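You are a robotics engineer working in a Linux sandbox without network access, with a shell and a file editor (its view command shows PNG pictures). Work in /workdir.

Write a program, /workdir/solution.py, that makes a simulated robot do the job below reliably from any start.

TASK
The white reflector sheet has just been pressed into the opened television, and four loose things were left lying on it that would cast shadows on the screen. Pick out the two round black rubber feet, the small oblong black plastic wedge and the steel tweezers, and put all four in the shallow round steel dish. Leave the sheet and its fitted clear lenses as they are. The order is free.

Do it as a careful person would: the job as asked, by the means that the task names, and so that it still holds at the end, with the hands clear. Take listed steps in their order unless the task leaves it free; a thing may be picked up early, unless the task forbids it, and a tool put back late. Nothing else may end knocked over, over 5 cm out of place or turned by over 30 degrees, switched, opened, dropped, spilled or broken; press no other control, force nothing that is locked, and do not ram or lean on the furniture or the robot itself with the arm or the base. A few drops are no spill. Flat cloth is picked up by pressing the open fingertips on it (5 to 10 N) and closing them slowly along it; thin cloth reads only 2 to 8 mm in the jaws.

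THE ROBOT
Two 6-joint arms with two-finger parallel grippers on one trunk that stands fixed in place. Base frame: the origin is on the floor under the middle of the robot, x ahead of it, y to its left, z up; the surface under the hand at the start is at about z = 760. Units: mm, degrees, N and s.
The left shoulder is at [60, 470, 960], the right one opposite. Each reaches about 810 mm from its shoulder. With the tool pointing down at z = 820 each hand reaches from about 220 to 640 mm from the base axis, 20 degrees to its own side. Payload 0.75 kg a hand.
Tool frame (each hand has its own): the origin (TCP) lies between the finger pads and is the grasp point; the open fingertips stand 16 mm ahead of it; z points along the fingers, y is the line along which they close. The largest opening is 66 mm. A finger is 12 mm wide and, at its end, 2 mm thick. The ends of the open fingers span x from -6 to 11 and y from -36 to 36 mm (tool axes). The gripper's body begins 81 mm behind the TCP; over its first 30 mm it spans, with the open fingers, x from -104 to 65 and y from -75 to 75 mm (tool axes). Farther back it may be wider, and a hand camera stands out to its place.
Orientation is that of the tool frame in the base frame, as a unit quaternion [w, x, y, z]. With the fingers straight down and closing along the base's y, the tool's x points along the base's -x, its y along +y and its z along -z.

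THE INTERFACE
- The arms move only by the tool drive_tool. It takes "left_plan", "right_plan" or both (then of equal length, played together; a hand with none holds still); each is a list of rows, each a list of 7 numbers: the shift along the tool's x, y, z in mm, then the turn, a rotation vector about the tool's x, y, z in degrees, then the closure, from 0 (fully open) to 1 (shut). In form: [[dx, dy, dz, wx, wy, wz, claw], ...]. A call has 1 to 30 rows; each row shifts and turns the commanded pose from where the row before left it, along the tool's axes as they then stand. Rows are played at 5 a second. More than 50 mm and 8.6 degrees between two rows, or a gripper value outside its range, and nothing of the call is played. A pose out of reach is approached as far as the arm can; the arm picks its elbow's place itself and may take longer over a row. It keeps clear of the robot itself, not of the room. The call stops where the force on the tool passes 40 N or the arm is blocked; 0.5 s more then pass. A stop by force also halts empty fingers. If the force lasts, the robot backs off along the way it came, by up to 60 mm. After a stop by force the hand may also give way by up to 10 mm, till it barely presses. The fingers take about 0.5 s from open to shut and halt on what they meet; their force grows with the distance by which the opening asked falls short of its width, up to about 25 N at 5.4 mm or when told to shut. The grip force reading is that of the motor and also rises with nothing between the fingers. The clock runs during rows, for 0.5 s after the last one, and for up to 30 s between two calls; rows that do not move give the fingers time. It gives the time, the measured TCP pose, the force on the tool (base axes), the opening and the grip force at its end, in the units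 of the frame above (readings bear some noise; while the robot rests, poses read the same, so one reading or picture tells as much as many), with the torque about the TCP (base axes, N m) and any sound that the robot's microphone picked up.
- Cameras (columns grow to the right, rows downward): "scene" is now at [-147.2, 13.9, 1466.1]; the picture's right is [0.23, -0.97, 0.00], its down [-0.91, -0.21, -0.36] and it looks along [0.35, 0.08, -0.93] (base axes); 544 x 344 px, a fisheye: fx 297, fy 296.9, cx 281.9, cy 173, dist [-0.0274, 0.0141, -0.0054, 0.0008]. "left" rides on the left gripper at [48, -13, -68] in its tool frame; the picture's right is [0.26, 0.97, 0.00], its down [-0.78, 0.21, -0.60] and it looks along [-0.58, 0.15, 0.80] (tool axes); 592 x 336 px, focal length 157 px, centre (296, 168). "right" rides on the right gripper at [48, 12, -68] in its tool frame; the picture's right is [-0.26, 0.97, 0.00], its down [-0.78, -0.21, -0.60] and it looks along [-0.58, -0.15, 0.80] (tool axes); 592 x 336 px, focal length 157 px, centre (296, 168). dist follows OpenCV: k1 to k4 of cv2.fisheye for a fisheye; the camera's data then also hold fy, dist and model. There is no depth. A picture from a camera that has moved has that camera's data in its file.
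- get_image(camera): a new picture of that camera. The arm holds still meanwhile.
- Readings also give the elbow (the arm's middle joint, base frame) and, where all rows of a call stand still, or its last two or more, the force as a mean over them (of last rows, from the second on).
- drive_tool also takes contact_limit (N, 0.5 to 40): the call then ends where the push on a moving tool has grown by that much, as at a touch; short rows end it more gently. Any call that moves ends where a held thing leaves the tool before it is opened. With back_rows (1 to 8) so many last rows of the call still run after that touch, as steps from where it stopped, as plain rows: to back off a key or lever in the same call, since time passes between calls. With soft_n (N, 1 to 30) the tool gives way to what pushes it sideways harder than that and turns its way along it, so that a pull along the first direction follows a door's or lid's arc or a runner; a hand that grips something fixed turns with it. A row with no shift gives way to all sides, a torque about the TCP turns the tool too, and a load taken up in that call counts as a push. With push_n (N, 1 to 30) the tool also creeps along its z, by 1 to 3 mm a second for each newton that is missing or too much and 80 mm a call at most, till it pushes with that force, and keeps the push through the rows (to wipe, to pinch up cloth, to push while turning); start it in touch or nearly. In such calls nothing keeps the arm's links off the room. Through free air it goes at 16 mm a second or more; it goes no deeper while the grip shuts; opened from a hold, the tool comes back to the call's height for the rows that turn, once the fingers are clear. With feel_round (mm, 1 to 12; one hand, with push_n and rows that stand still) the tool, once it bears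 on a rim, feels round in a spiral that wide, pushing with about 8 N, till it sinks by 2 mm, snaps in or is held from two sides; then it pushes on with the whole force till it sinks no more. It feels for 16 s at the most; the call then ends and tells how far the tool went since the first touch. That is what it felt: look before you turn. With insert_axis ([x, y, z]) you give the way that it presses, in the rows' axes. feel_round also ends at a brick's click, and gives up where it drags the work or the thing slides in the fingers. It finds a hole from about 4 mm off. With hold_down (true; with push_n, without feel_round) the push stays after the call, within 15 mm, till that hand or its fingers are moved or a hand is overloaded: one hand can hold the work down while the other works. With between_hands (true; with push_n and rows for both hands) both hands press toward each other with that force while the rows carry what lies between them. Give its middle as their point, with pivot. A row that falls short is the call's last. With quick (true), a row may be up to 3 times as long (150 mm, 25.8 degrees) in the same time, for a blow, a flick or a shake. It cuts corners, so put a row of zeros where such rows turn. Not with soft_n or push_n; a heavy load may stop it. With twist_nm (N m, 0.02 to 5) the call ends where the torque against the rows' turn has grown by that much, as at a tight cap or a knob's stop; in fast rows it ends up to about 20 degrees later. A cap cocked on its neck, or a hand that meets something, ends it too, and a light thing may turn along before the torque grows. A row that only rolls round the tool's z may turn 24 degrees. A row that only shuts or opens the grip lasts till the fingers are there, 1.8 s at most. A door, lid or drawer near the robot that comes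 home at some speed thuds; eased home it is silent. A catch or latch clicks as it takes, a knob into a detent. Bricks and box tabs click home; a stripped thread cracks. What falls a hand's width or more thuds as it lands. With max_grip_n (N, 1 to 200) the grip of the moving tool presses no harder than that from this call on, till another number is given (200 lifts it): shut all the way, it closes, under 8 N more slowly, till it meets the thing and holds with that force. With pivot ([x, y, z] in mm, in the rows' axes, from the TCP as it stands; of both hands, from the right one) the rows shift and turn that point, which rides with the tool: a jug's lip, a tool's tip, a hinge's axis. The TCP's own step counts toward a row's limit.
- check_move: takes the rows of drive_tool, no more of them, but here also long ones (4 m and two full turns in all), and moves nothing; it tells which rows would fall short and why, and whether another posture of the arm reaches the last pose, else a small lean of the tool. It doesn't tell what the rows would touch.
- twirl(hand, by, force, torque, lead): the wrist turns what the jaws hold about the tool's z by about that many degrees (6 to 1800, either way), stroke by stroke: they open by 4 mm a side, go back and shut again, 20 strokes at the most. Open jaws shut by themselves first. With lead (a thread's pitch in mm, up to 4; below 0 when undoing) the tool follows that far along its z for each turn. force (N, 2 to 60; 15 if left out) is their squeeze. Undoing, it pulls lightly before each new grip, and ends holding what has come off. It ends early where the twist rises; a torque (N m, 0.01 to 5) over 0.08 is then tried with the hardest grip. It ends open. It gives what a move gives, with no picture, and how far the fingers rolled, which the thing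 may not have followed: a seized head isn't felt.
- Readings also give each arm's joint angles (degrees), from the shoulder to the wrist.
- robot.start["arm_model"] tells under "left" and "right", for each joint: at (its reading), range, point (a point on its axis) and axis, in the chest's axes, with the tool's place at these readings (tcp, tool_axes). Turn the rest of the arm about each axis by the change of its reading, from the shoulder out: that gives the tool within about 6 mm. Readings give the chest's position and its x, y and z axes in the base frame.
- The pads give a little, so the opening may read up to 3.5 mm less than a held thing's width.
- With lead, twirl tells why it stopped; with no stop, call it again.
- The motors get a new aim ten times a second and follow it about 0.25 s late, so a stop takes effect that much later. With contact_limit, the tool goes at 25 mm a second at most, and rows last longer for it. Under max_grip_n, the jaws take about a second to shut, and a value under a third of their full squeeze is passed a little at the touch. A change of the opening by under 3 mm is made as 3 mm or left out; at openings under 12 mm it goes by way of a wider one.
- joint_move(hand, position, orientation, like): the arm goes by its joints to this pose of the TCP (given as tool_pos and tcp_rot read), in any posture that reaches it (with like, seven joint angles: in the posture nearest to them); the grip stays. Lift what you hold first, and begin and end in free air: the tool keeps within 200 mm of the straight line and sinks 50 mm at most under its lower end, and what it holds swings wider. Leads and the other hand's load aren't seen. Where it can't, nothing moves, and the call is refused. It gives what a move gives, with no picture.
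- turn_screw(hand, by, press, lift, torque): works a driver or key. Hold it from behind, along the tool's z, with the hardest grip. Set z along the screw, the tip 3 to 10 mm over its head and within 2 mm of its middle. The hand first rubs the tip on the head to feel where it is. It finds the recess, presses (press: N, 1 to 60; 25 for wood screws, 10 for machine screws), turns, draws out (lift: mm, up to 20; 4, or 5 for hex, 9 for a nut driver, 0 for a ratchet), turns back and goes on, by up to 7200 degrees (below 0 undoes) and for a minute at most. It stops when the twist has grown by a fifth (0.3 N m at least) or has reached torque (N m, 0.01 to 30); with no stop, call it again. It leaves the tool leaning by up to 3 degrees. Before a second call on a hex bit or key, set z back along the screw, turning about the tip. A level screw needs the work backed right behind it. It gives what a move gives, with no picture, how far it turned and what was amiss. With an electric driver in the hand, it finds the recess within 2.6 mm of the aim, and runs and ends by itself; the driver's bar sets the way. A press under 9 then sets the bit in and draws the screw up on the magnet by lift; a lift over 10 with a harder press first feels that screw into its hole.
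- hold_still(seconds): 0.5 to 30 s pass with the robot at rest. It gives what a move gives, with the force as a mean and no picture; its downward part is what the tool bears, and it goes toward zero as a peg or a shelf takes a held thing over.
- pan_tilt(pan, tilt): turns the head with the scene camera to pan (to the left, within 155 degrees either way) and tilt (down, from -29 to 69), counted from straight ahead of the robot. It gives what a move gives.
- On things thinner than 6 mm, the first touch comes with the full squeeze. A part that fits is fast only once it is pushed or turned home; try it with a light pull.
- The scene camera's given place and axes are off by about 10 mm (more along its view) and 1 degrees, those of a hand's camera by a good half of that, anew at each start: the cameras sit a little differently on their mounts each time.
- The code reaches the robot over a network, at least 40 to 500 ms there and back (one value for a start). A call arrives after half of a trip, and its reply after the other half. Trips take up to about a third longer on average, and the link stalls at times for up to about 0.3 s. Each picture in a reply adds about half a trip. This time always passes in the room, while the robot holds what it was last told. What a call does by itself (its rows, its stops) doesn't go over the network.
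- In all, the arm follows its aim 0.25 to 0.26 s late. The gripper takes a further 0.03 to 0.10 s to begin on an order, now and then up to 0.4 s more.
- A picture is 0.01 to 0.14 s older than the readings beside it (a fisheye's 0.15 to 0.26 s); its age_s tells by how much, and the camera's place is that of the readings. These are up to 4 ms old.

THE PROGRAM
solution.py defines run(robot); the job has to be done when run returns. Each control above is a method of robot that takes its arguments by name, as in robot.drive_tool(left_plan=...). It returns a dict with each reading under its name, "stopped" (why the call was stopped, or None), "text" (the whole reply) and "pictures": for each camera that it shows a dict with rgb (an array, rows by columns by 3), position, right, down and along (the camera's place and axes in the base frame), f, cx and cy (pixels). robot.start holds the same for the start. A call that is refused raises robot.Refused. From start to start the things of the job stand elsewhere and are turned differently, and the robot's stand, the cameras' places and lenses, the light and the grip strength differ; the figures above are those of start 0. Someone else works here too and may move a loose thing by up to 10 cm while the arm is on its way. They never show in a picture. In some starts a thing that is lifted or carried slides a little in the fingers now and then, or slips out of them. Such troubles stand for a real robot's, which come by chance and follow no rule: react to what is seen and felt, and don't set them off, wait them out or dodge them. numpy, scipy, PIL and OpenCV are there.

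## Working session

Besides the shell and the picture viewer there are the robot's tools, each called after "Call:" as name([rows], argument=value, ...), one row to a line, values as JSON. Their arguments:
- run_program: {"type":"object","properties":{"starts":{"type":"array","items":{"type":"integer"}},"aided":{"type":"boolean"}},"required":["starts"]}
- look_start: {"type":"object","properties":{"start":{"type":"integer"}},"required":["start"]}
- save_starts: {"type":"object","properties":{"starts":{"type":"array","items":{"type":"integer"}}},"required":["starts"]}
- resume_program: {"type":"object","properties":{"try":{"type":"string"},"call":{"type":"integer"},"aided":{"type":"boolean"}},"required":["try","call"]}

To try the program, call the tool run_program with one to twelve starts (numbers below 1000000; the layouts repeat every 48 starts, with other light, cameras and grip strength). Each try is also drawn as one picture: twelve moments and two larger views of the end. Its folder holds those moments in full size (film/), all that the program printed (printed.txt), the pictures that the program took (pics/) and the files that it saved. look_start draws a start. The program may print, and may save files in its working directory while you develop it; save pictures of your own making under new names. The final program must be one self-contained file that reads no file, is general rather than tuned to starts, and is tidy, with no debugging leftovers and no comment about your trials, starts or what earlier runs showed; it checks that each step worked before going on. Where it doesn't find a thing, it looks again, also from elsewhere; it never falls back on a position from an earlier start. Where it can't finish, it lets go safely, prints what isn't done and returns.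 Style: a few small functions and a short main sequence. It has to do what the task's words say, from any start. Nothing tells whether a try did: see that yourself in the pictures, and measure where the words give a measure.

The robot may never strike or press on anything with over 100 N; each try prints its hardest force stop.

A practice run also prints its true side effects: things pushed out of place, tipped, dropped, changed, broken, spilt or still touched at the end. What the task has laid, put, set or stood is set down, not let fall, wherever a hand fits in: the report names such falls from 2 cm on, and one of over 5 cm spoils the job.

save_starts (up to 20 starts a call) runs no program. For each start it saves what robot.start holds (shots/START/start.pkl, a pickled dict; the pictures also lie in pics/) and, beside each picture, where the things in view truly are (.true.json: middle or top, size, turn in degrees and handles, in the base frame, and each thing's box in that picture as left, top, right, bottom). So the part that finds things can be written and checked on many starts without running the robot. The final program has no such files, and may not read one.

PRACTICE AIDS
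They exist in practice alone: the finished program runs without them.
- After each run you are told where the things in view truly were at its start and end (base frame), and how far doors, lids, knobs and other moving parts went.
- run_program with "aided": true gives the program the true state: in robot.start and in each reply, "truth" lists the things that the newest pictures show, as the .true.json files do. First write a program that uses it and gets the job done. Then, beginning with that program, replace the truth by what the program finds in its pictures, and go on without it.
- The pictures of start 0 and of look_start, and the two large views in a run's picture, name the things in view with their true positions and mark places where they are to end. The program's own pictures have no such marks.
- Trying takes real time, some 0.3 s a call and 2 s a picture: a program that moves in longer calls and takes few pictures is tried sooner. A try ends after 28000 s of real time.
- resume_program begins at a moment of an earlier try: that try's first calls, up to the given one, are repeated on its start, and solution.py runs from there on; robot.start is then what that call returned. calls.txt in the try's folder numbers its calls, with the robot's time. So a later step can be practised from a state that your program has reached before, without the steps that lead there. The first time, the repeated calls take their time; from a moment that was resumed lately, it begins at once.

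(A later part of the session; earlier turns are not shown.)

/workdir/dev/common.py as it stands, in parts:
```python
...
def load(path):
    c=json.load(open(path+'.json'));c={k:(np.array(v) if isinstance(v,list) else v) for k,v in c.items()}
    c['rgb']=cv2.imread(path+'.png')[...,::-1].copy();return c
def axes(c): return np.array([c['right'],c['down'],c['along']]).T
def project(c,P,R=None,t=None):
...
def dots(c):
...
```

Call:
run_program(starts=[0,1,7,14], aided=true)

```text
start 0: the program ran to its end; ended at 104 s after 119 calls; force stops 0; side effects: none; picture: runs/004_start0/film.png
truly, at the start (base frame, mm): black plastic wedge middle [441.0, 0.0, 777.0], turned -83.0 degrees; steel screw dish middle [464.0, -274.0, 774.0], turned 51.0 degrees; rubber foot middle [449.0, 49.0, 776.0], turned -91.0 degrees; rubber foot middle [450.0, 90.0, 775.0], turned -89.0 degrees; steel tweezers middle [439.0, 142.0, 773.0], turned -4.0 degrees; sprung leg of the steel tweezers middle [438.0, 142.0, 776.0], turned to 3.4 degrees (shut 0.0, open 4.0); white reflector sheet middle [451.0, 249.0, 782.0], its own corners [[251.0, 598.0, 809.0], [251.0, -98.0, 809.0], [652.0, -98.0, 808.0], [652.0, 598.0, 808.0]], 100% lying open; opened television middle [450.0, 248.0, 788.0], turned -90.0 degrees; red probe of the LED tester middle [600.0, -223.0, 766.0], turned -98.0 degrees; black probe of the LED tester middle [630.0, -223.0, 766.0], turned -98.0 degrees; heart pattern blanket middle [635.0, 143.0, 761.0], its own corners [[260.0, 633.0, 761.0], [260.0, -315.0, 761.0], [1010.0, -315.0, 761.0], [1010.0, 482.0, 761.0]], 100% lying open
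truly, at the end (base frame, mm): black plastic wedge middle [442.0, 3.0, 777.0], turned -83.0 degrees; steel screw dish middle [464.0, -274.0, 774.0], turned 51.0 degrees; rubber foot middle [450.0, 51.0, 776.0], turned -92.0 degrees; rubber foot middle [451.0, 91.0, 775.0], turned -89.0 degrees; steel tweezers middle [438.0, 144.0, 773.0], turned -4.0 degrees; white reflector sheet middle [452.0, 250.0, 782.0], its own corners [[252.0, 600.0, 808.0], [251.0, -96.0, 808.0], [652.0, -97.0, 808.0], [653.0, 599.0, 809.0]], 100% lying open; opened television middle [450.0, 248.0, 788.0], turned -90.0 degrees; sprung leg of the steel tweezers middle [438.0, 144.0, 776.0], turned to 3.4 degrees (shut 0.0, open 4.0); black lead of the multimeter middle [399.0, 638.0, 746.0]; red lead of the multimeter middle [439.0, 639.0, 758.0]; red probe of the LED tester middle [600.0, -223.0, 766.0], turned -98.0 degrees; black probe of the LED tester middle [630.0, -223.0, 766.0], turned -98.0 degrees; black stand foot of the television middle [714.0, 379.0, 768.0], turned -164.0 degrees; heart pattern blanket middle [635.0, 143.0, 761.0], its own corners [[260.0, 633.0, 761.0], [260.0, -315.0, 761.0], [1010.0, -315.0, 761.0], [1010.0, 482.0, 761.0]], 100% lying open
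truly, parts that move: sprung leg of the steel tweezers turns from 0 (shut) to 4 (open) degrees: 3.4 at the start, 3.4 to 3.4 on the way, 3.4 at the end
 3.3] gap 14.7 0.7 None []
up t 47.8 cmd [405.  13. 792.] err [-1.4  0.3 -4.6] rot [-0.6  0.2  0.2] F [-7.0, -8.3, -0.4] gap 14.4 0.3 None []
up t 49.5 cmd [405.  13. 800.] err [ -2.4  -1.9 -11.8] rot [-1.3  0.7  0.3] F [-8.3, -9.0, -3.4] gap 17.4 0.0 None []
up t 50.7 cmd [405.  13. 808.] err [ -3.7  -3.8 -19.5] rot [-1.7  1.1  0.3] F [-3.2, -3.8, -6.1] gap 17.4 0.0 None []
up t 51.9 cmd [405.  13. 816.] err [ -3.4  -4.6 -23.6] rot [-2.1  1.3  0.4] F [-0.8, 0.2, -8.9] gap 17.4 0.0 None []
left -37.0730733173104 451.2028368705144 0.0
down t 79.8 cmd [420. 198. 808.] err [ 1.8 -2.6  7.2] rot [-0.6 -0.3 -0. ] F [2.0, -1.5, 5.4] gap 33.0 0.2 None []
down t 81.0 cmd [420. 198. 804.] err [ 1.5 -2.7  7.3] rot [-0.6 -0.3 -0. ] F [2.7, -2.4, 5.6] gap 33.0 0.0 None []
down t 82.2 cmd [420. 198. 800.] err [ 1.3 -2.4  6.9] rot [-0.5 -0.2 -0. ] F [-1.8, 0.6, 5.1] gap 33.0 0.2 None []
down t 83.4 cmd [420. 198. 796.] err [ 1.8 -2.7  7.6] rot [-0.5 -0.2 -0. ] F [-0.5, -0.6, 5.1] gap 33.0 0.1 None []
down t 84.6 cmd [420. 198. 792.] err [ 1.7 -2.8  7.5] rot [-0.5 -0.2 -0. ] F [0.6, 0.1, 6.4] gap 33.0 0.1 None []
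down t 85.9 cmd [420. 198. 788.] err [ 2.2 -3.3  7.2] rot [-0.5 -0.2 -0. ] F [-0.5, 0.1, 5.5] gap 33.0 0.1 None []
down t 87.1 cmd [420. 198. 784.] err [ 2.2 -3.2  8. ] rot [-0.5 -0.2 -0. ] F [-0.3, 0.1, 7.1] gap 32.9 0.1 None []
down t 88.3 cmd [420. 198. 780.] err [ 2.6 -3.6 11.5] rot [-0.6 -0.3 -0. ] F [-3.9, 3.1, 11.4] gap 32.8 0.0 None []
down t 89.6 cmd [420. 198. 776.] err [ 3.1 -4.  15.4] rot [-0.8 -0.5 -0.3] F [-2.6, 2.4, 17.3] gap 32.5 0.0 None []
down t 90.8 cmd [420. 198. 772.] err [ 3.6 -4.4 19. ] rot [-0.8 -0.7 -0.4] F [-2.9, 3.9, 25.4] gap 32.3 0.1 None []
close t 92.7 cmd [420. 198. 772.] err [ 1.2 -7.9 18.1] rot [-1.3 -0.6 -0.5] F [-0.9, -1.5, 22.3] gap 16.2 0.2 None []
up t 93.9 cmd [420. 198. 776.] err [ 1.2 -7.8 14.3] rot [-1.3 -0.6 -0.5] F [-1.2, -2.8, 18.2] gap 16.4 0.0 None []
up t 95.1 cmd [420. 198. 784.] err [ 0.4 -6.9  6.6] rot [-1.  -0.5 -0.4] F [3.4, -5.8, 5.3] gap 16.5 0.6 None []
up t 96.3 cmd [420. 198. 792.] err [-1.6 -5.  -1. ] rot [-0.6  0.1 -0.3] F [2.0, -5.0, -0.9] gap 16.7 1.1 None []
up t 97.5 cmd [420. 198. 800.] err [-3.5  0.  -8.7] rot [ 0.3  1.  -0. ] F [3.4, -2.5, -5.2] gap 16.2 0.1 None []
up t 98.8 cmd [420. 198. 808.] err [ -6.   2. -14.] rot [ 0.8  1.8 -0. ] F [0.5, -0.7, -8.5] gap 16.2 0.1 None []
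up t 100.0 cmd [420. 198. 816.] err [ -6.    2.2 -13.1] rot [ 0.8  1.8 -0. ] F [-0.9, -0.5, -9.8] gap 16.2 0.0 None []

start 1: the program ran to its end; ended at 112 s after 119 calls; force stops 0; side effects: none; picture: runs/004_start1/film.png
truly, at the start (base frame, mm): black plastic wedge middle [441.0, -50.0, 776.0], turned -82.0 degrees; steel screw dish middle [431.0, -352.0, 774.0], turned -123.0 degrees; rubber foot middle [450.0, -1.0, 776.0], turned -90.0 degrees; rubber foot middle [450.0, 40.0, 775.0], turned -89.0 degrees; steel tweezers middle [439.0, 92.0, 773.0], turned -4.0 degrees; sprung leg of the steel tweezers middle [438.0, 92.0, 776.0], turned to 3.4 degrees (shut 0.0, open 4.0); white reflector sheet middle [451.0, 199.0, 782.0], its own corners [[251.0, 548.0, 809.0], [251.0, -148.0, 809.0], [652.0, -148.0, 808.0], [652.0, 548.0, 808.0]], 100% lying open; opened television middle [450.0, 198.0, 788.0], turned -90.0 degrees; red probe of the LED tester middle [600.0, -273.0, 766.0], turned -98.0 degrees; heart pattern blanket middle [635.0, 93.0, 761.0], its own corners [[260.0, 583.0, 761.0], [260.0, -365.0, 761.0], [1010.0, -365.0, 761.0], [1010.0, 432.0, 761.0]], 100% lying open; black probe of the LED tester middle [630.0, -273.0, 766.0], turned -98.0 degrees
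truly, at the end (base frame, mm): black plastic wedge middle [444.0, -51.0, 776.0], turned -82.0 degrees; steel screw dish middle [431.0, -352.0, 774.0], turned -123.0 degrees; rubber foot middle [452.0, -2.0, 776.0], turned -90.0 degrees; rubber foot middle [452.0, 39.0, 775.0], turned -89.0 degrees; steel tweezers middle [440.0, 91.0, 773.0], turned -4.0 degrees; white reflector sheet middle [453.0, 198.0, 782.0], its own corners [[252.0, 546.0, 808.0], [253.0, -149.0, 808.0], [654.0, -149.0, 809.0], [653.0, 547.0, 809.0]], 100% lying open; opened television middle [451.0, 198.0, 788.0], turned -90.0 degrees; black lead of the multimeter middle [399.0, 588.0, 746.0]; red probe of the multimeter middle [423.0, 604.0, 764.0], turned 0.0 degrees; red lead of the multimeter middle [439.0, 589.0, 758.0]; red probe of the LED tester middle [600.0, -273.0, 766.0], turned -98.0 degrees; black probe of the LED tester middle [630.0, -273.0, 766.0], turned -98.0 degrees; sprung leg of the steel tweezers middle [440.0, 91.0, 776.0], turned to 3.4 degrees (shut 0.0, open 4.0)
truly, parts that move: sprung leg of the steel tweezers turns from 0 (shut) to 4 (open) degrees: 3.4 at the start, 3.4 to 3.4 on the way, 3.4 at the end
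5] F [-1.3, -0.2, 0.9] gap 16.6 0.5 None []
up t 51.5 cmd [405. -37. 800.] err [ -3.   -1.2 -10.1] rot [-1.   0.7  0.4] F [-3.3, -4.0, -3.8] gap 16.5 0.1 None []
up t 52.9 cmd [405. -37. 808.] err [ -4.1  -2.9 -16.9] rot [-1.6  1.2  0.4] F [-6.4, -7.4, -6.3] gap 16.5 0.0 None []
up t 54.2 cmd [405. -37. 816.] err [ -5.2  -4.1 -22.9] rot [-2.   1.5  0.4] F [-1.9, -0.2, -7.9] gap 16.5 0.1 None []
left -41.81086408526663 482.9948239888291 0.0
down t 83.6 cmd [420. 148. 808.] err [ 1.3 -3.2  7.2] rot [-0.9 -0.5  0.1] F [1.2, -2.6, 6.0] gap 33.0 0.2 None []
down t 85.0 cmd [420. 148. 804.] err [ 1.3 -3.1  7.4] rot [-0.9 -0.5  0.1] F [1.9, -1.1, 5.5] gap 33.0 0.0 None []
down t 86.3 cmd [420. 148. 800.] err [ 1.2 -3.4  7.1] rot [-0.8 -0.4  0.1] F [1.1, -0.7, 5.6] gap 33.0 0.1 None []
down t 87.7 cmd [420. 148. 796.] err [ 1.7 -3.7  8.1] rot [-0.9 -0.5  0.1] F [2.0, -2.2, 5.4] gap 33.0 0.1 None []
down t 89.1 cmd [420. 148. 792.] err [ 1.3 -3.1  7.2] rot [-0.9 -0.5 -0. ] F [3.1, -3.1, 5.7] gap 33.0 0.1 None []
down t 90.5 cmd [420. 148. 788.] err [ 1.3 -2.9  6.8] rot [-0.8 -0.4  0.1] F [0.3, -0.7, 5.0] gap 33.0 0.1 None []
down t 91.9 cmd [420. 148. 784.] err [ 1.4 -3.1  7. ] rot [-0.9 -0.5  0.1] F [2.0, -1.0, 4.2] gap 33.0 0.1 None []
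down t 93.3 cmd [420. 148. 780.] err [ 1.8 -3.5  9.4] rot [-1.  -0.6 -0. ] F [-2.5, 3.3, 8.7] gap 33.0 0.0 None []
down t 94.7 cmd [420. 148. 776.] err [ 2.2 -3.8 13.5] rot [-1.  -0.7 -0.2] F [-5.6, 4.8, 14.8] gap 33.0 0.0 None []
down t 96.1 cmd [420. 148. 772.] err [ 2.7 -3.9 17.5] rot [-1.2 -0.9 -0.3] F [-5.4, 4.3, 20.6] gap 33.0 0.1 None []
close t 98.0 cmd [420. 148. 772.] err [ 0.9 -7.2 17.9] rot [-1.5 -0.7 -0.1] F [1.2, -1.6, 2.7] gap 14.9 2.7 stopped in row 2 (left hand): the held thing left the tool; the commanded pose is now the measured one []
up t 100.0 cmd [420. 148. 776.] err [ 0.4 -6.5 13.8] rot [-1.3 -0.6 -0.2] F [6.9, -5.6, -1.5] gap 14.1 0.0 None []
up t 101.9 cmd [420. 148. 784.] err [-1.6 -3.6  5.9] rot [-0.5  0.2 -0.3] F [-1.5, 1.7, -6.5] gap 17.1 0.0 None []
up t 103.2 cmd [420. 148. 792.] err [-2.6 -2.5  3.6] rot [-0.3  0.6 -0.3] F [-0.1, -0.1, -8.3] gap 17.1 0.2 None []
up t 104.6 cmd [420. 148. 800.] err [-2.8 -2.5  4.3] rot [-0.3  0.6 -0.3] F [1.2, 1.6, -8.9] gap 17.1 0.1 None []
up t 106.0 cmd [420. 148. 808.] err [-1.5 -3.3  4.2] rot [-0.4  0.6 -0.3] F [1.3, -2.6, -7.8] gap 17.1 0.0 None []
up t 107.3 cmd [420. 148. 816.] err [-1.9 -3.4  3.8] rot [-0.4  0.5 -0.3] F [0.9, -0.8, -8.2] gap 17.1 0.0 None []

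start 7: the program ran to its end; ended at 110 s after 119 calls; force stops 0; side effects: none; picture: runs/004_start7/film.png
truly, at the start (base frame, mm): black plastic wedge middle [391.0, 50.0, 777.0], turned -83.0 degrees; steel screw dish middle [352.0, -250.0, 774.0], turned -1.0 degrees; rubber foot middle [400.0, 100.0, 776.0], turned -90.0 degrees; rubber foot middle [400.0, 140.0, 775.0], turned -89.0 degrees; steel tweezers middle [389.0, 192.0, 773.0], turned -4.0 degrees; white reflector sheet middle [401.0, 299.0, 782.0], its own corners [[201.0, 648.0, 809.0], [201.0, -48.0, 809.0], [602.0, -48.0, 808.0], [602.0, 648.0, 808.0]], 100% lying open; opened television middle [400.0, 299.0, 788.0], turned -90.0 degrees; sprung leg of the steel tweezers middle [388.0, 192.0, 776.0], turned to 3.4 degrees (shut 0.0, open 4.0); heart pattern blanket middle [585.0, 193.0, 761.0], its own corners [[210.0, 683.0, 761.0], [210.0, -265.0, 761.0], [960.0, -265.0, 761.0], [960.0, 532.0, 761.0]], 100% lying open; black stand foot of the television middle [664.0, 429.0, 768.0], turned -164.0 degrees; red probe of the LED tester middle [550.0, -172.0, 766.0], turned -98.0 degrees; black probe of the LED tester middle [580.0, -172.0, 766.0], turned -98.0 degrees
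truly, at the end (base frame, mm): black plastic wedge middle [389.0, 49.0, 776.0], turned -82.0 degrees; steel screw dish middle [352.0, -250.0, 774.0], turned -1.0 degrees; rubber foot middle [398.0, 98.0, 776.0], turned -91.0 degrees; rubber foot middle [398.0, 138.0, 775.0], turned -88.0 degrees; steel tweezers middle [387.0, 191.0, 773.0], turned -4.0 degrees; white reflector sheet middle [400.0, 298.0, 782.0], its own corners [[200.0, 647.0, 809.0], [200.0, -49.0, 809.0], [600.0, -49.0, 808.0], [600.0, 646.0, 808.0]], 100% lying open; opened television middle [400.0, 298.0, 788.0], turned -90.0 degrees; sprung leg of the steel tweezers middle [386.0, 191.0, 777.0], turned to 3.4 degrees (shut 0.0, open 4.0); red probe of the LED tester middle [550.0, -172.0, 766.0], turned -98.0 degrees; black probe of the LED tester middle [580.0, -172.0, 766.0], turned -98.0 degrees; heart pattern blanket middle [585.0, 193.0, 761.0], its own corners [[210.0, 683.0, 761.0], [210.0, -265.0, 761.0], [960.0, -265.0, 761.0], [960.0, 532.0, 761.0]], 100% lying open; red lead of the multimeter middle [389.0, 689.0, 758.0]; black lead of the multimeter middle [349.0, 688.0, 746.0]; black stand foot of the television middle [664.0, 429.0, 768.0], turned -164.0 degrees; white diffuser plate middle [585.0, -595.0, 761.0], turned 0.0 degrees
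truly, parts that move: sprung leg of the steel tweezers turns from 0 (shut) to 4 (open) degrees: 3.4 at the start, 3.3 to 3.4 on the way, 3.4 at the end
-0.5 -0.1] F [6.8, 10.6, -0.3] gap 16.3 0.6 None []
up t 52.0 cmd [355.  64. 800.] err [  2.5  -2.5 -12.3] rot [-0.6 -0.1 -0. ] F [8.5, 13.6, -3.6] gap 16.1 0.5 None []
up t 53.4 cmd [355.  64. 808.] err [ -0.4  -4.8 -19.4] rot [-1.4  0.4 -0.1] F [10.4, 17.4, -6.5] gap 16.1 0.0 None []
up t 54.7 cmd [355.  64. 816.] err [ -1.2  -5.7 -21.9] rot [-1.6  0.6  0. ] F [4.4, 7.4, -6.5] gap 16.1 0.1 None []
left -35.48519312313112 380.71117661555456 0.0
down t 83.8 cmd [370. 249. 808.] err [ 5.3 -3.2  6.6] rot [-0.4 -0.9 -0.3] F [3.3, -2.9, 4.8] gap 33.1 0.1 None []
down t 85.1 cmd [370. 249. 804.] err [ 5.3 -3.3  6.8] rot [-0.4 -0.8 -0.3] F [4.1, -1.5, 5.9] gap 33.1 0.1 None []
down t 86.4 cmd [370. 249. 800.] err [ 5.  -2.9  6.6] rot [-0.4 -0.8 -0.3] F [3.5, -2.1, 6.2] gap 33.1 0.0 None []
down t 87.7 cmd [370. 249. 796.] err [ 4.7 -2.7  6.7] rot [-0.4 -0.8 -0.3] F [3.4, -2.5, 6.0] gap 33.1 0.0 None []
down t 89.0 cmd [370. 249. 792.] err [ 4.6 -2.6  6.9] rot [-0.4 -0.8 -0.3] F [4.4, -3.6, 5.8] gap 33.1 0.0 None []
down t 90.3 cmd [370. 249. 788.] err [ 4.3 -2.2  6.6] rot [-0.4 -0.8 -0.3] F [3.0, -1.8, 5.5] gap 33.1 0.0 None []
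down t 91.6 cmd [370. 249. 784.] err [ 4.5 -2.7  6. ] rot [-0.4 -0.8 -0.3] F [2.7, -0.7, 6.1] gap 33.1 0.1 None []
down t 92.9 cmd [370. 249. 780.] err [ 4.6 -2.6  7.8] rot [-0.5 -1.1 -0.3] F [3.1, -2.1, 9.4] gap 33.1 0.0 None []
down t 94.2 cmd [370. 249. 776.] err [ 4.9 -2.6 11.5] rot [-0.4 -1.2 -0.2] F [-2.4, 1.8, 16.3] gap 33.1 0.0 None []
down t 95.6 cmd [370. 249. 772.] err [ 6.3 -3.8 15.3] rot [-0.7 -1.6 -0. ] F [-2.9, 2.8, 21.0] gap 33.1 0.1 None []
close t 97.6 cmd [370. 249. 772.] err [ 9.2 -0.4 15.5] rot [-0.8 -1.8  0.2] F [3.0, 2.7, 24.2] gap 18.5 7.2 None []
up t 99.0 cmd [370. 249. 776.] err [ 9.1 -0.3 11.6] rot [-0.8 -1.8  0.3] F [1.7, 2.9, 18.8] gap 18.2 6.9 None []
up t 100.8 cmd [370. 249. 784.] err [7.7 1.2 3.4] rot [-0.3 -1.3  0.1] F [1.1, -0.5, 1.6] gap 15.8 0.9 stopped in row 2 (left hand): the held thing left the tool; the commanded pose is now the measured one []
up t 102.0 cmd [370. 249. 792.] err [ 5.4  2.7 -4.2] rot [ 0.2 -0.7  0.1] F [4.0, -2.1, -7.3] gap 15.6 0.0 None []
up t 103.4 cmd [370. 249. 800.] err [ 4.   3.5 -5.3] rot [ 0.4 -0.4  0.1] F [4.2, -1.9, -8.8] gap 15.6 0.1 None []
up t 104.7 cmd [370. 249. 808.] err [ 2.8  4.4 -6.8] rot [ 0.4 -0.2  0.1] F [-0.2, 1.8, -9.5] gap 15.6 0.1 None []
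up t 106.1 cmd [370. 249. 816.] err [ 2.   4.8 -6.9] rot [ 0.5 -0.2  0.1] F [-2.5, 2.0, -9.4] gap 15.6 0.0 None []

start 14: the program ran to its end; ended at 104 s after 119 calls; force stops 0; side effects: none; picture: runs/004_start14/film.png
truly, at the start (base frame, mm): black plastic wedge middle [491.0, 50.0, 777.0], turned -84.0 degrees; steel screw dish middle [479.0, -139.0, 774.0], turned -96.0 degrees; rubber foot middle [500.0, 140.0, 775.0], turned -89.0 degrees; steel tweezers middle [489.0, 192.0, 773.0], turned -4.0 degrees; sprung leg of the steel tweezers middle [488.0, 192.0, 776.0], turned to 3.4 degrees (shut 0.0, open 4.0); white reflector sheet middle [501.0, 299.0, 782.0], its own corners [[301.0, 648.0, 809.0], [301.0, -48.0, 809.0], [702.0, -48.0, 808.0], [702.0, 648.0, 808.0]], 100% lying open; opened television middle [500.0, 298.0, 788.0], turned -90.0 degrees
truly, at the end (base frame, mm): black plastic wedge middle [492.0, 52.0, 777.0], turned -83.0 degrees; steel screw dish middle [479.0, -139.0, 774.0], turned -96.0 degrees; rubber foot middle [500.0, 101.0, 776.0], turned -91.0 degrees; rubber foot middle [500.0, 141.0, 775.0], turned -90.0 degrees; steel tweezers middle [488.0, 193.0, 773.0], turned -4.0 degrees; white reflector sheet middle [502.0, 300.0, 782.0], its own corners [[301.0, 649.0, 808.0], [302.0, -47.0, 808.0], [702.0, -47.0, 809.0], [702.0, 649.0, 809.0]], 100% lying open; opened television middle [500.0, 298.0, 788.0], turned -90.0 degrees; sprung leg of the steel tweezers middle [488.0, 193.0, 777.0], turned to 3.4 degrees (shut 0.0, open 4.0); black lead of the multimeter middle [449.0, 688.0, 746.0]; red lead of the multimeter middle [489.0, 690.0, 758.0]; red probe of the LED tester middle [650.0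, -172.0, 766.0], turned -98.0 degrees
truly, parts that move: sprung leg of the steel tweezers turns from 0 (shut) to 4 (open) degrees: 3.4 at the start, 3.4 to 3.4 on the way, 3.4 at the end
[-4.1, -4.4, 4.6] gap 16.9 0.7 None []
up t 47.7 cmd [455.  63. 792.] err [-1.6  4.4 -0.3] rot [0.7 0.1 0.1] F [3.7, 5.6, 1.6] gap 16.9 0.4 None []
up t 48.9 cmd [455.  63. 800.] err [-2.8  2.7 -7.8] rot [0.1 0.5 0.1] F [8.3, 12.9, -2.8] gap 16.9 0.2 None []
up t 50.1 cmd [455.  63. 808.] err [ -4.    0.4 -15.6] rot [-0.6  0.8  0.1] F [15.0, 21.8, -5.7] gap 16.9 0.1 None []
up t 51.4 cmd [455.  63. 816.] err [ -5.3  -1.8 -23.5] rot [-1.3  1.2  0.2] F [15.5, 23.6, -8.9] gap 16.8 0.0 None []
left -28.433924101490277 466.244571013969 0.0
down t 79.7 cmd [470. 248. 808.] err [ 3.2 -3.6  6.9] rot [-0.6 -0.6 -0.2] F [2.6, -1.5, 5.1] gap 33.0 0.0 None []
down t 80.9 cmd [470. 248. 804.] err [ 2.8 -3.4  6.6] rot [-0.6 -0.6 -0.2] F [2.9, -1.7, 5.6] gap 33.0 0.1 None []
down t 82.1 cmd [470. 248. 800.] err [ 2.3 -3.1  7.3] rot [-0.6 -0.6 -0.2] F [1.9, -1.3, 5.4] gap 33.0 0.1 None []
down t 83.3 cmd [470. 248. 796.] err [ 1.9 -3.2  7.4] rot [-0.5 -0.6 -0.2] F [1.0, -1.2, 5.3] gap 33.0 0.1 None []
down t 84.5 cmd [470. 248. 792.] err [ 2.3 -3.3  6.3] rot [-0.5 -0.5 -0.1] F [1.3, -0.3, 5.3] gap 33.0 0.1 None []
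down t 85.7 cmd [470. 248. 788.] err [ 2.7 -3.6  6.7] rot [-0.5 -0.5 -0.1] F [1.3, -0.8, 4.7] gap 33.0 0.0 None []
down t 86.9 cmd [470. 248. 784.] err [ 2.8 -3.7  6.9] rot [-0.5 -0.6 -0.1] F [0.8, -0.4, 6.8] gap 32.9 0.0 None []
down t 88.2 cmd [470. 248. 780.] err [ 3.6 -4.1 10.6] rot [-0.7 -0.9 -0.2] F [-5.0, 2.7, 11.5] gap 32.8 0.2 None []
down t 89.4 cmd [470. 248. 776.] err [ 4.4 -4.4 14.4] rot [-0.9 -1.1 -0.3] F [1.0, -1.6, 15.5] gap 32.8 0.1 None []
down t 90.6 cmd [470. 248. 772.] err [ 4.9 -4.6 18.1] rot [-0.9 -1.2 -0.5] F [-5.5, 3.2, 21.2] gap 32.7 0.0 None []
close t 92.4 cmd [470. 248. 772.] err [ 3.2 -8.8 17.9] rot [-1.3 -1.1 -0.5] F [-7.6, 0.9, 19.5] gap 16.8 0.5 None []
up t 93.6 cmd [470. 248. 776.] err [ 3.  -8.6 14. ] rot [-1.2 -1.  -0.5] F [-8.6, 0.4, 14.2] gap 16.9 1.2 None []
up t 94.8 cmd [470. 248. 784.] err [ 2.1 -7.9  6.1] rot [-1.1 -0.7 -0.4] F [2.4, -3.8, 4.9] gap 16.9 1.1 None []
up t 96.0 cmd [470. 248. 792.] err [-0.4 -3.3 -1.8] rot [-0.5  0.4 -0.2] F [-0.8, 0.0, -1.9] gap 16.7 0.3 None []
up t 97.2 cmd [470. 248. 800.] err [-2.4 -1.3 -9.4] rot [ 0.1  1.2 -0.1] F [5.0, -3.4, -4.9] gap 16.7 0.1 None []
up t 98.4 cmd [470. 248. 808.] err [ -5.5   0.7 -15.2] rot [ 0.5  1.9 -0.1] F [1.4, -1.5, -8.0] gap 16.7 0.0 None []
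up t 99.6 cmd [470. 248. 816.] err [ -5.6   1.3 -15.8] rot [ 0.6  2.  -0.2] F [1.0, -0.7, -7.8] gap 16.7 0.1 None []
```

```bash
cd /workdir && cat > dev/ba.py <<'E'
import sys;sys.path.insert(0,'dev');from common import *
# dot map, in start 0's base frame (rough), refined by bundle adjustment
M0=np.array([[357,10],[531,10],[393,81],[377,81],[492,81],[508,81],[357,226],[357,262],[531,226],[531,262],[377,393],[393,393],[492,393],[508,393],[357,480],[531,480]],float)
def align(c,D,M,z=772):
    """search tilt for best matching"""
    R0=axes(c);t0=c['position'];best=None
    for rx in np.arange(-9,9.1,1.5):
        for ry in np.arange(-9,9.1,1.5):
            for rz in (-4,-2,0,2,4):
                R=Rot.from_rotvec(np.radians([rx,ry,rz])).as_matrix()@R0
                W=hit(c,D,z,R,t0)[:,:2]
                dd=(M[None]-W[:,None]).reshape(-1,2);dd=dd[np.hypot(*dd.T)<35]
                if not len(dd): continue
                e=np.linalg.norm(W[None,:,None]+dd[:,None,None]-M[None,None],axis=3).min(2)
                sc=np.exp(-(e/4)**2).sum(1);k=sc.argmax()
                if best is None or sc[k]>best[0]: best=(sc[k],R,t0+[*dd[k],0])
    if best is None: return None
    _,R,t=best
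    for th in (8,5,3):
        W=hit(c,D,z,R,t)[:,:2];e=np.linalg.norm(W[:,None]-M[None],axis=2);j=e.argmin(1);ok=e.min(1)<th
        if ok.sum()<4: return None
        f=lambda x:np.r_[(project(c,np.c_[M[j[ok]],np.full(ok.sum(),z)],Rot.from_rotvec(x[:3]).as_matrix()@R,t+x[3:])-D[ok]).ravel(),x[:3]*2,x[3:]*.02]
        x=least_squares(f,np.zeros(6),loss='soft_l1').x;R=Rot.from_rotvec(x[:3]).as_matrix()@R;t=t+x[3:]
    return R,t,j[ok],D[ok]
if __name__=='__main__':
    V=[]
    for s in (0,1,7,14):
        L=pickle.load(open(f'runs/004_start{s}/log.pkl','rb'))
        tv=[t for t in L[2][3]['truth'] if t['name']=='opened television'][0]['centre'];off=np.array([round(tv[0]/50)*50-450,round((tv[1]-248)/50)*50])
        for i,(tag,p,R,r) in enumerate(L):
            if p is None and tag in('grid','down'):
                h=list(r['pictures'])[0];c=r['pictures'][h];D=dots(c)
                if len(D)<4: continue
                a=align(c,D,M0+off)
                if a: V.append(dict(s=s,i=i,h=h,tag=tag,c=c,off=off,R=a[0],t=a[1],j=a[2],D=a[3],r=L[i-1][3],cmd=L[i-1][1:3]))
                print(s,i,h,tag,len(D),a and len(a[2]),end=' | ',flush=True)
    pickle.dump(V,open('dev/V.pkl','wb'))
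E
time python3 dev/ba.py
```

```text
0 4 right grid 13 6 | 0 6 right grid 9 4 | 0 8 right grid 10 7 | 0 10 right grid 9 5 | 0 12 right grid 11 5 | 0 14 right grid 8 7 | 0 16 right grid 17 9 | 0 18 right grid 10 6 | 0 20 right grid 10 5 | 0 22 right grid 7 None | 0 25 right down 7 4 | 0 27 right down 6 None | 0 29 right down 5 None | 0 31 right down 4 None | 0 33 right down 5 None | 0 35 right down 5 None | 0 37 right down 5 None | 0 39 right down 5 None | 0 41 right down 4 None | 0 43 right down 4 None | 0 61 left grid 12 8 | 0 63 left grid 8 4 | 0 65 left grid 7 5 | 0 67 left grid 9 4 | 0 69 left grid 13 8 | 0 71 left grid 13 7 | 0 73 left grid 9 6 | 0 75 left grid 9 7 | 0 77 left grid 5 None | 0 79 left grid 4 4 | 1 4 right grid 8 4 | 1 6 right grid 7 4 | 1 8 right grid 8 5 | 1 10 right grid 6 4 | 1 12 right grid 6 4 | 1 14 right grid 7 5 | 1 16 right grid 10 5 | 1 18 right grid 7 4 | 1 20 right grid 5 None | 1 22 right grid 6 4 | 1 25 right down 6 4 | 1 27 right down 5 4 | 1 29 right down 5 4 | 1 31 right down 6 5 | 1 33 right down 6 5 | 1 35 right down 7 5 | 1 37 right down 6 5 | 1 39 right down 5 4 | 1 41 right down 5 4 | 1 43 right down 6 4 | 1 61 left grid 12 6 | 1 63 left grid 12 4 | 1 65 left grid 10 4 | 1 67 left grid 9 5 | 1 69 left grid 13 5 | 1 71 left grid 11 8 | 1 73 left grid 10 6 | 1 75 left grid 10 5 | 1 77 left grid 8 4 | 1 79 left grid 4 None | 1 88 left down 5 None | 7 4 right grid 12 6 | 7 6 right grid 11 5 | 7 8 right grid 10 6 | 7 10 right grid 10 7 | 7 12 right grid 10 4 | 7 14 right grid 9 7 | 7 16 right grid 15 9 | 7 18 right grid 10 7 | 7 20 right grid 9 4 | 7 22 right grid 12 6 | 7 25 right down 5 None | 7 29 right down 4 None | 7 31 right down 6 None | 7 33 right down 5 None | 7 35 right down 5 None | 7 37 right down 6 None | 7 39 right down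 6 None | 7 41 right down 4 None | 7 43 right down 4 None | 7 61 left grid 10 5 | 7 63 left grid 12 6 | 7 65 left grid 10 6 | 7 67 left grid 10 6 | 7 69 left grid 12 5 | 7 71 left grid 11 8 | 7 73 left grid 9 6 | 7 75 left grid 8 6 | 7 77 left grid 7 5 | 7 79 left grid 5 4 | 14 4 right grid 11 7 | 14 6 right grid 11 5 | 14 8 right grid 11 6 | 14 10 right grid 10 6 | 14 12 right grid 11 None | 14 14 right grid 9 8 | 14 16 right grid 10 5 | 14 18 right grid 11 6 | 14 20 right grid 12 7 | 14 22 right grid 8 5 | 14 25 right down 8 4 | 14 27 right down 6 None | 14 29 right down 6 None | 14 61 left grid 14 6 | 14 63 left grid 12 6 | 14 65 left grid 13 5 | 14 67 left grid 13 8 | 14 69 left grid 13 6 | 14 71 left grid 12 6 | 14 73 left grid 11 8 | 14 75 left grid 7 4 | 14 77 left grid 9 4 | 14 79 left grid 7 4 | 14 82 left down 5 4 | 14 84 left down 5 4 | 14 86 left down 5 4 | 14 88 left down 5 4 | 14 90 left down 4 4 | 14 92 left down 4 4 | 14 94 left down 4 4 | 14 96 left down 5 4 | 14 98 left down 4 4 | 14 100 left down 4 4 | 
real	0m12.073s
user	0m11.468s
sys	0m0.418s
```

```bash
cd /workdir && cat > dev/ba2.py <<'E'
import sys;sys.path.insert(0,'dev');from common import *
from ba import M0,align
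V=pickle.load(open('dev/V.pkl','rb'))
V=[v for v in V if v['tag']=='grid']
M=M0.copy()
from scipy.sparse import lil_matrix
for it in range(3):
    U=[v for v in V if len(v['j'])>=5]
    def f(x):
        Mx=M+x[:2*len(M)].reshape(-1,2);out=[((Mx-M0)*.03).ravel()]
        for k,v in enumerate(U):
            y=x[2*len(M)+6*k:][:6]
            out.append((project(v['c'],np.c_[Mx[v['j']]+v['off'],np.full(len(v['j']),772)],Rot.from_rotvec(y[:3]).as_matrix()@v['R'],v['t']+y[3:])-v['D']).ravel())
        return np.concatenate(out)
    S=lil_matrix((len(f(np.zeros(2*len(M)+6*len(U)))),2*len(M)+6*len(U)));S[:,:2*len(M)]=1;r=2*len(M)
    for k,v in enumerate(U): S[r:r+2*len(v['j']),2*len(M)+6*k:2*len(M)+6*k+6]=1;r+=2*len(v['j'])
    sol=least_squares(f,np.zeros(S.shape[1]),jac_sparsity=S,loss='soft_l1',f_scale=.3,x_scale='jac',max_nfev=100)
    M=M+sol.x[:2*len(M)].reshape(-1,2);print(np.median(abs(sol.fun)),len(U))
    for v in V:
        a=align(v['c'],dots(v['c']),M+v['off'])
        if a: v.update(R=a[0],t=a[1],j=a[2],D=a[3])
print(M.tolist());pickle.dump((M,V),open('dev/V2.pkl','wb'))
for v in V:
    if len(v['j'])<5: continue
    c=v['c'];r=v['r'];h=v['h'];q=r[h+'_tcp_rot'];Rt=Rot.from_quat([*q[1:],q[0]]).as_matrix();p=np.array(r[h+'_tool_pos'])
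    E=v['R']@axes(c).T;e=np.degrees(Rot.from_matrix(E).as_rotvec())
    ptrue=v['t']+E@(p-c['position'])
    res=project(c,np.c_[M[v['j']]+v['off'],np.full(len(v['j']),772)],v['R'],v['t'])-v['D']
    print(v['s'],h,v['i'],len(v['j']),'%.2f'%res.std(),'p',p.round(),'rot base',e,'tool',Rt.T@e,'dp',ptrue-p)
E
time python3 dev/ba2.py
```

```text
0.05155314572953884 56
0.061769650058963066 66
0.06206649544552789 68
[[358.3254629400805, 10.605114007592682], [527.0756908719176, 10.623243423083453], [395.408890193397, 79.03155050899181], [380.68630029361674, 78.60790886414011], [492.6215536768559, 78.95692754248348], [507.7236315666755, 78.64090994856217], [358.14877356888906, 224.2465782001278], [358.145843190776, 261.4256301939563], [526.6203405156397, 224.16454343486774], [526.5596354403868, 261.22110239223434], [380.691395232492, 401.3001169948046], [395.4286206720323, 400.9255004176413], [492.57767969375175, 400.7394766408622], [507.4541710061458, 401.0946955698334], [358.2870472180355, 471.65630829529164], [526.575671004548, 471.2612325469764]]
0 right 4 7 0.09 p [389. -14. 934.] rot base [ 0.3 -0.7  1.3] tool [ 0.2 -0.7 -1.3] dp [ -9.2   6.3 -11.9]
0 right 6 5 0.09 p [389. -12. 889.] rot base [ 0.4 -0.5  1.4] tool [-0.1 -0.6 -1.4] dp [-8.8  6.4 -9.5]
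0 right 8 7 0.08 p [356.  10. 883.] rot base [ 0.4 -0.5  1.4] tool [-0.  -0.7 -1.4] dp [-7.6  5.5 -9.3]
0 right 10 6 0.07 p [418. -35. 883.] rot base [ 0.3 -0.8  1.3] tool [ 0.2 -0.7 -1.4] dp [-10.2   7.  -10. ]
0 right 12 7 0.09 p [364. -46. 864.] rot base [ 0.4 -0.5  1.5] tool [ 0.  -0.6 -1.5] dp [-8.2  7.3 -8.4]
0 right 14 8 0.08 p [388. -12. 883.] rot base [ 0.5 -0.3  1.4] tool [-0.6 -0.4 -1.3] dp [-7.2  9.8 -9.3]
0 right 16 11 0.10 p [387. -12. 882.] rot base [ 0.4 -0.9  1.3] tool [ 0.7 -0.3 -1.4] dp [-8.2  1.9 -9.5]
0 right 18 7 0.10 p [405.  10. 861.] rot base [ 0.2 -0.7  1.4] tool [-0.  -0.6 -1.4] dp [-9.2  6.5 -8.2]
0 right 20 6 0.09 p [406.  13. 853.] rot base [ 0.2 -0.6  1.4] tool [ 0.2 -0.5 -1.4] dp [-10.2   5.3  -8.2]
0 left 61 10 0.10 p [395. 219. 933.] rot base [ 6.9 -5.8 -1.6] tool [-9.1 -0.5  1.6] dp [ 12.5  -9.8 -18. ]
0 left 63 8 0.10 p [400. 214. 887.] rot base [ 6.6 -5.  -2.6] tool [-8.2 -0.1  2.8] dp [ 12.  -10.8 -14.8]
0 left 65 7 0.08 p [421. 246. 885.] rot base [ 7.  -4.8 -2.6] tool [-8.4  0.4  2.7] dp [  9.9 -11.6 -15.4]
0 left 67 8 0.11 p [372. 183. 884.] rot base [ 6.  -6.1 -2.7] tool [-8.5 -1.3  2.7] dp [ 12.6 -10.3 -16.1]
0 left 69 12 0.08 p [362. 239. 871.] rot base [ 6.3 -5.3 -3.5] tool [-8.3 -0.5  3.3] dp [ 12.8 -10.9 -15.2]
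0 left 71 10 0.05 p [394. 216. 884.] rot base [ 6.4 -5.5 -2.7] tool [-6.8  5.1  2.8] dp [  7.5 -13.3 -16.5]
0 left 73 9 0.13 p [395. 216. 884.] rot base [ 6.7 -5.5 -2.7] tool [-6.4 -5.8  2.7] dp [ 12.4  -6.7 -15.5]
0 left 75 9 0.08 p [419. 197. 875.] rot base [ 5.9 -5.  -3.1] tool [-6.9 -0.4  4.5] dp [  7.6 -15.6 -14.6]
1 right 4 5 0.09 p [385. -62. 930.] rot base [-1.4 -0.5  0.8] tool [ 1.3  0.8 -0.8] dp [-7.2 -7.1  0.8]
1 right 8 5 0.10 p [357. -37. 885.] rot base [-2.1 -0.3  1. ] tool [ 1.6  1.4 -1. ] dp [-5.4 -7.3  4.4]
1 right 14 6 0.06 p [387. -62. 884.] rot base [-1.4 -0.6  1. ] tool [ 1.5 -0.3 -1. ] dp [-9.2  0.2  3.3]
1 right 16 5 0.12 p [388. -60. 882.] rot base [ 0.5 -2.5  0.1] tool [ 2.5 -0.4 -0.1] dp [ -6.7 -13.7  -2.5]
1 left 61 8 0.08 p [398. 170. 934.] rot base [-1.  -1.   1.9] tool [ 0.1 -1.4 -1.9] dp [  5.   -4.9 -14.6]
1 left 63 8 0.13 p [401. 166. 887.] rot base [-1.  -1.   1.8] tool [ 0.1 -1.4 -1.8] dp [  4.6  -5.1 -12.7]
1 left 65 8 0.13 p [424. 195. 886.] rot base [-0.9 -1.1  1.8] tool [-0.1 -1.4 -1.8] dp [  3.9  -5.6 -12.9]
1 left 67 8 0.09 p [370. 137. 885.] rot base [-1.  -0.9  1.9] tool [ 0.2 -1.4 -1.9] dp [  5.6  -4.1 -12.8]
1 left 69 11 0.08 p [365. 193. 873.] rot base [-0.9 -0.9  1.8] tool [ 0.1 -1.3 -1.8] dp [  6.1  -5.7 -11.9]
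1 left 71 10 0.11 p [396. 168. 884.] rot base [-0.3 -0.9  1.8] tool [-0.8 -0.4 -1.8] dp [  6.2 -10.6 -12.7]
1 left 73 9 0.14 p [397. 167. 883.] rot base [-1.4 -1.6  1.8] tool [ 1.4 -1.6 -1.8] dp [ -0.1  -1.4 -12.8]
1 left 75 7 0.12 p [420. 148. 873.] rot base [-1.1 -0.8  1.7] tool [-0.  -1.4 -1.7] dp [  3.6  -5.8 -10.3]
1 left 77 6 0.09 p [419. 147. 854.] rot base [-0.9 -0.7  1.9] tool [ 0.2 -1.1 -1.9] dp [  4.2  -4.3 -11.1]
7 right 4 7 0.06 p [340.  38. 932.] rot base [1.7 0.2 0.8] tool [-1.2 -1.4 -0.5] dp [-1.2 11.5 -5.8]
7 right 6 7 0.10 p [341.  40. 889.] rot base [1.9 0.3 0.6] tool [-1.3 -1.5 -0.3] dp [-0.8 10.7 -4.3]
7 right 8 7 0.07 p [307.  57. 884.] rot base [1.7 0.5 0.7] tool [-1.4 -1.2 -0.4] dp [ 0.3 10.4 -4.1]
7 right 10 7 0.15 p [375.  19. 883.] rot base [ 1.8 -0.   0.5] tool [-0.9 -1.6 -0.3] dp [-2.2 11.5 -4.3]
7 right 12 5 0.08 p [322.  -1. 868.] rot base [1.6 0.1 0.4] tool [-1.  -1.4 -0.2] dp [ 0.  12.7 -3. ]
7 right 14 7 0.07 p [341.  37. 884.] rot base [1.9 0.8 0.9] tool [-2.2  0.1 -0.4] dp [ 0.9  8.3 -5.1]
7 right 16 9 0.09 p [340.  38. 884.] rot base [ 1.8 -0.4  0.3] tool [ 0.7 -1.7 -0.5] dp [-4.6 11.6 -3.6]
7 right 18 7 0.08 p [354.  62. 863.] rot base [ 1.8 -0.2  0.2] tool [-0.7 -1.7  0. ] dp [-1.   9.5 -1.1]
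7 right 20 7 0.09 p [356.  64. 854.] rot base [1.7 0.4 0.6] tool [-1.3 -1.3 -0.3] dp [-1.1  9.7 -2.5]
7 right 22 7 0.14 p [356.  66. 829.] rot base [1.7 0.3 0.5] tool [-1.1 -1.4 -0.3] dp [-1.1  9.7 -1.5]
7 left 61 10 0.21 p [343. 268. 932.] rot base [-1.   0.1  2.3] tool [ 0.9 -0.5 -2.3] dp [  5.3 -13.  -10.8]
7 left 63 10 0.27 p [347. 266. 886.] rot base [-1.   0.   2.4] tool [ 0.8 -0.6 -2.4] dp [  5.6 -13.1  -8.4]
7 left 65 8 0.23 p [368. 298. 883.] rot base [-0.9 -0.2  2.5] tool [ 0.6 -0.7 -2.5] dp [  4.9 -14.2  -8.6]
7 left 67 9 0.29 p [322. 235. 882.] rot base [-1.   0.2  2.5] tool [ 1.  -0.4 -2.5] dp [  6.6 -11.8  -8.2]
7 left 69 11 0.23 p [314. 290. 876.] rot base [-0.9  0.1  2.5] tool [ 0.8 -0.5 -2.5] dp [  7.2 -14.1  -8.4]
7 left 71 10 0.16 p [345. 267. 882.] rot base [-0.9  0.   2.4] tool [ 0.2 -0.8 -2.5] dp [  2.2 -16.8  -7.6]
7 left 73 9 0.18 p [346. 267. 882.] rot base [-1.3  0.7  2.5] tool [ 1.2  0.8 -2.5] dp [ 7.6 -7.6 -8. ]
7 left 75 8 0.25 p [372. 248. 876.] rot base [-1.3  0.5  2.5] tool [ 0.8 -0.3 -2.7] dp [  6.2 -11.9  -5.4]
7 left 77 6 0.12 p [370. 250. 852.] rot base [-0.8  0.2  2.6] tool [ 0.7 -0.3 -2.6] dp [  5.4 -13.2  -7. ]
14 right 4 7 0.08 p [438.  39. 933.] rot base [-2.  -2.7  0.8] tool [ 2.5 -0.1 -2.4] dp [-5.1  4.8 -9.6]
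14 right 6 6 0.07 p [439.  40. 888.] rot base [-1.8 -2.7  1.3] tool [ 2.2 -0.1 -2.7] dp [-5.6  5.4 -7.7]
14 right 8 6 0.11 p [406.  63. 882.] rot base [-1.7 -2.7  1.3] tool [ 2.1 -0.3 -2.7] dp [-4.3  4.5 -7.1]
14 right 10 6 0.07 p [469.  16. 882.] rot base [-2.1 -2.2  1.5] tool [ 1.9  0.4 -2.8] dp [-6.2  6.  -7.6]
14 right 14 8 0.11 p [438.  37. 882.] rot base [-1.6 -3.1  0.9] tool [ 1.5 -2.6 -1.9] dp [-5.2  8.6 -3.5]
14 right 16 5 0.09 p [436.  39. 882.] rot base [-2.4 -2.   1.2] tool [ 1.   2.5 -2. ] dp [ -2.3   1.7 -10.9]
14 right 18 5 0.11 p [455.  59. 859.] rot base [-1.4 -2.   2.3] tool [ 0.4 -0.  -3.4] dp [-8.1  5.1 -6.5]
14 right 20 8 0.08 p [456.  62. 852.] rot base [-2.  -2.6  1.2] tool [ 2.2  0.  -2.6] dp [-6.4  4.5 -6.2]
14 right 22 5 0.10 p [457.  63. 827.] rot base [-1.9 -2.5  1.4] tool [ 2.   0.  -2.8] dp [-7.   4.8 -5.1]
14 left 61 13 0.09 p [446. 264. 931.] rot base [ 6.  -1.2  4. ] tool [-5.8  1.7 -4. ] dp [  2.3  -5.7 -11.5]
14 left 63 12 0.09 p [448. 261. 884.] rot base [ 5.8 -1.1  3.4] tool [-5.6  1.7 -3.4] dp [ 1.8 -6.  -9.9]
14 left 65 12 0.11 p [464. 295. 882.] rot base [ 5.9 -0.7  3.4] tool [-5.5  2.2 -3.4] dp [ 0.4 -7.7 -9.6]
14 left 67 12 0.10 p [426. 228. 882.] rot base [ 5.7 -1.7  3.4] tool [-5.8  1.2 -3.4] dp [  3.   -4.4 -10.1]
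14 left 69 11 0.04 p [407. 282. 872.] rot base [ 5.8 -1.2  2.9] tool [-5.6  1.7 -3. ] dp [ 3.6 -6.4 -9.2]
14 left 71 9 0.09 p [444. 261. 882.] rot base [ 5.9 -1.5  3.4] tool [-3.6  5.  -3.4] dp [ 1.7 -4.1 -9.3]
14 left 73 10 0.10 p [444. 261. 882.] rot base [ 5.3 -0.9  3.4] tool [-5.1 -1.9 -3.4] dp [ 3.8 -7.  -9.6]
14 left 75 7 0.11 p [469. 246. 872.] rot base [ 4.6 -0.4  3.1] tool [-4.7  1.8 -2.2] dp [ -0.   -8.2 -10.5]
14 left 77 9 0.10 p [469. 247. 852.] rot base [ 5.7 -1.1  3.3] tool [-5.6  1.7 -3.3] dp [ 0.5 -6.  -8.5]
14 left 79 6 0.11 p [473. 244. 827.] rot base [ 5.6 -1.   3.1] tool [-5.4  1.8 -3. ] dp [ 0.1 -5.9 -7.4]
real	0m50.638s
user	0m50.395s
sys	0m0.091s
```

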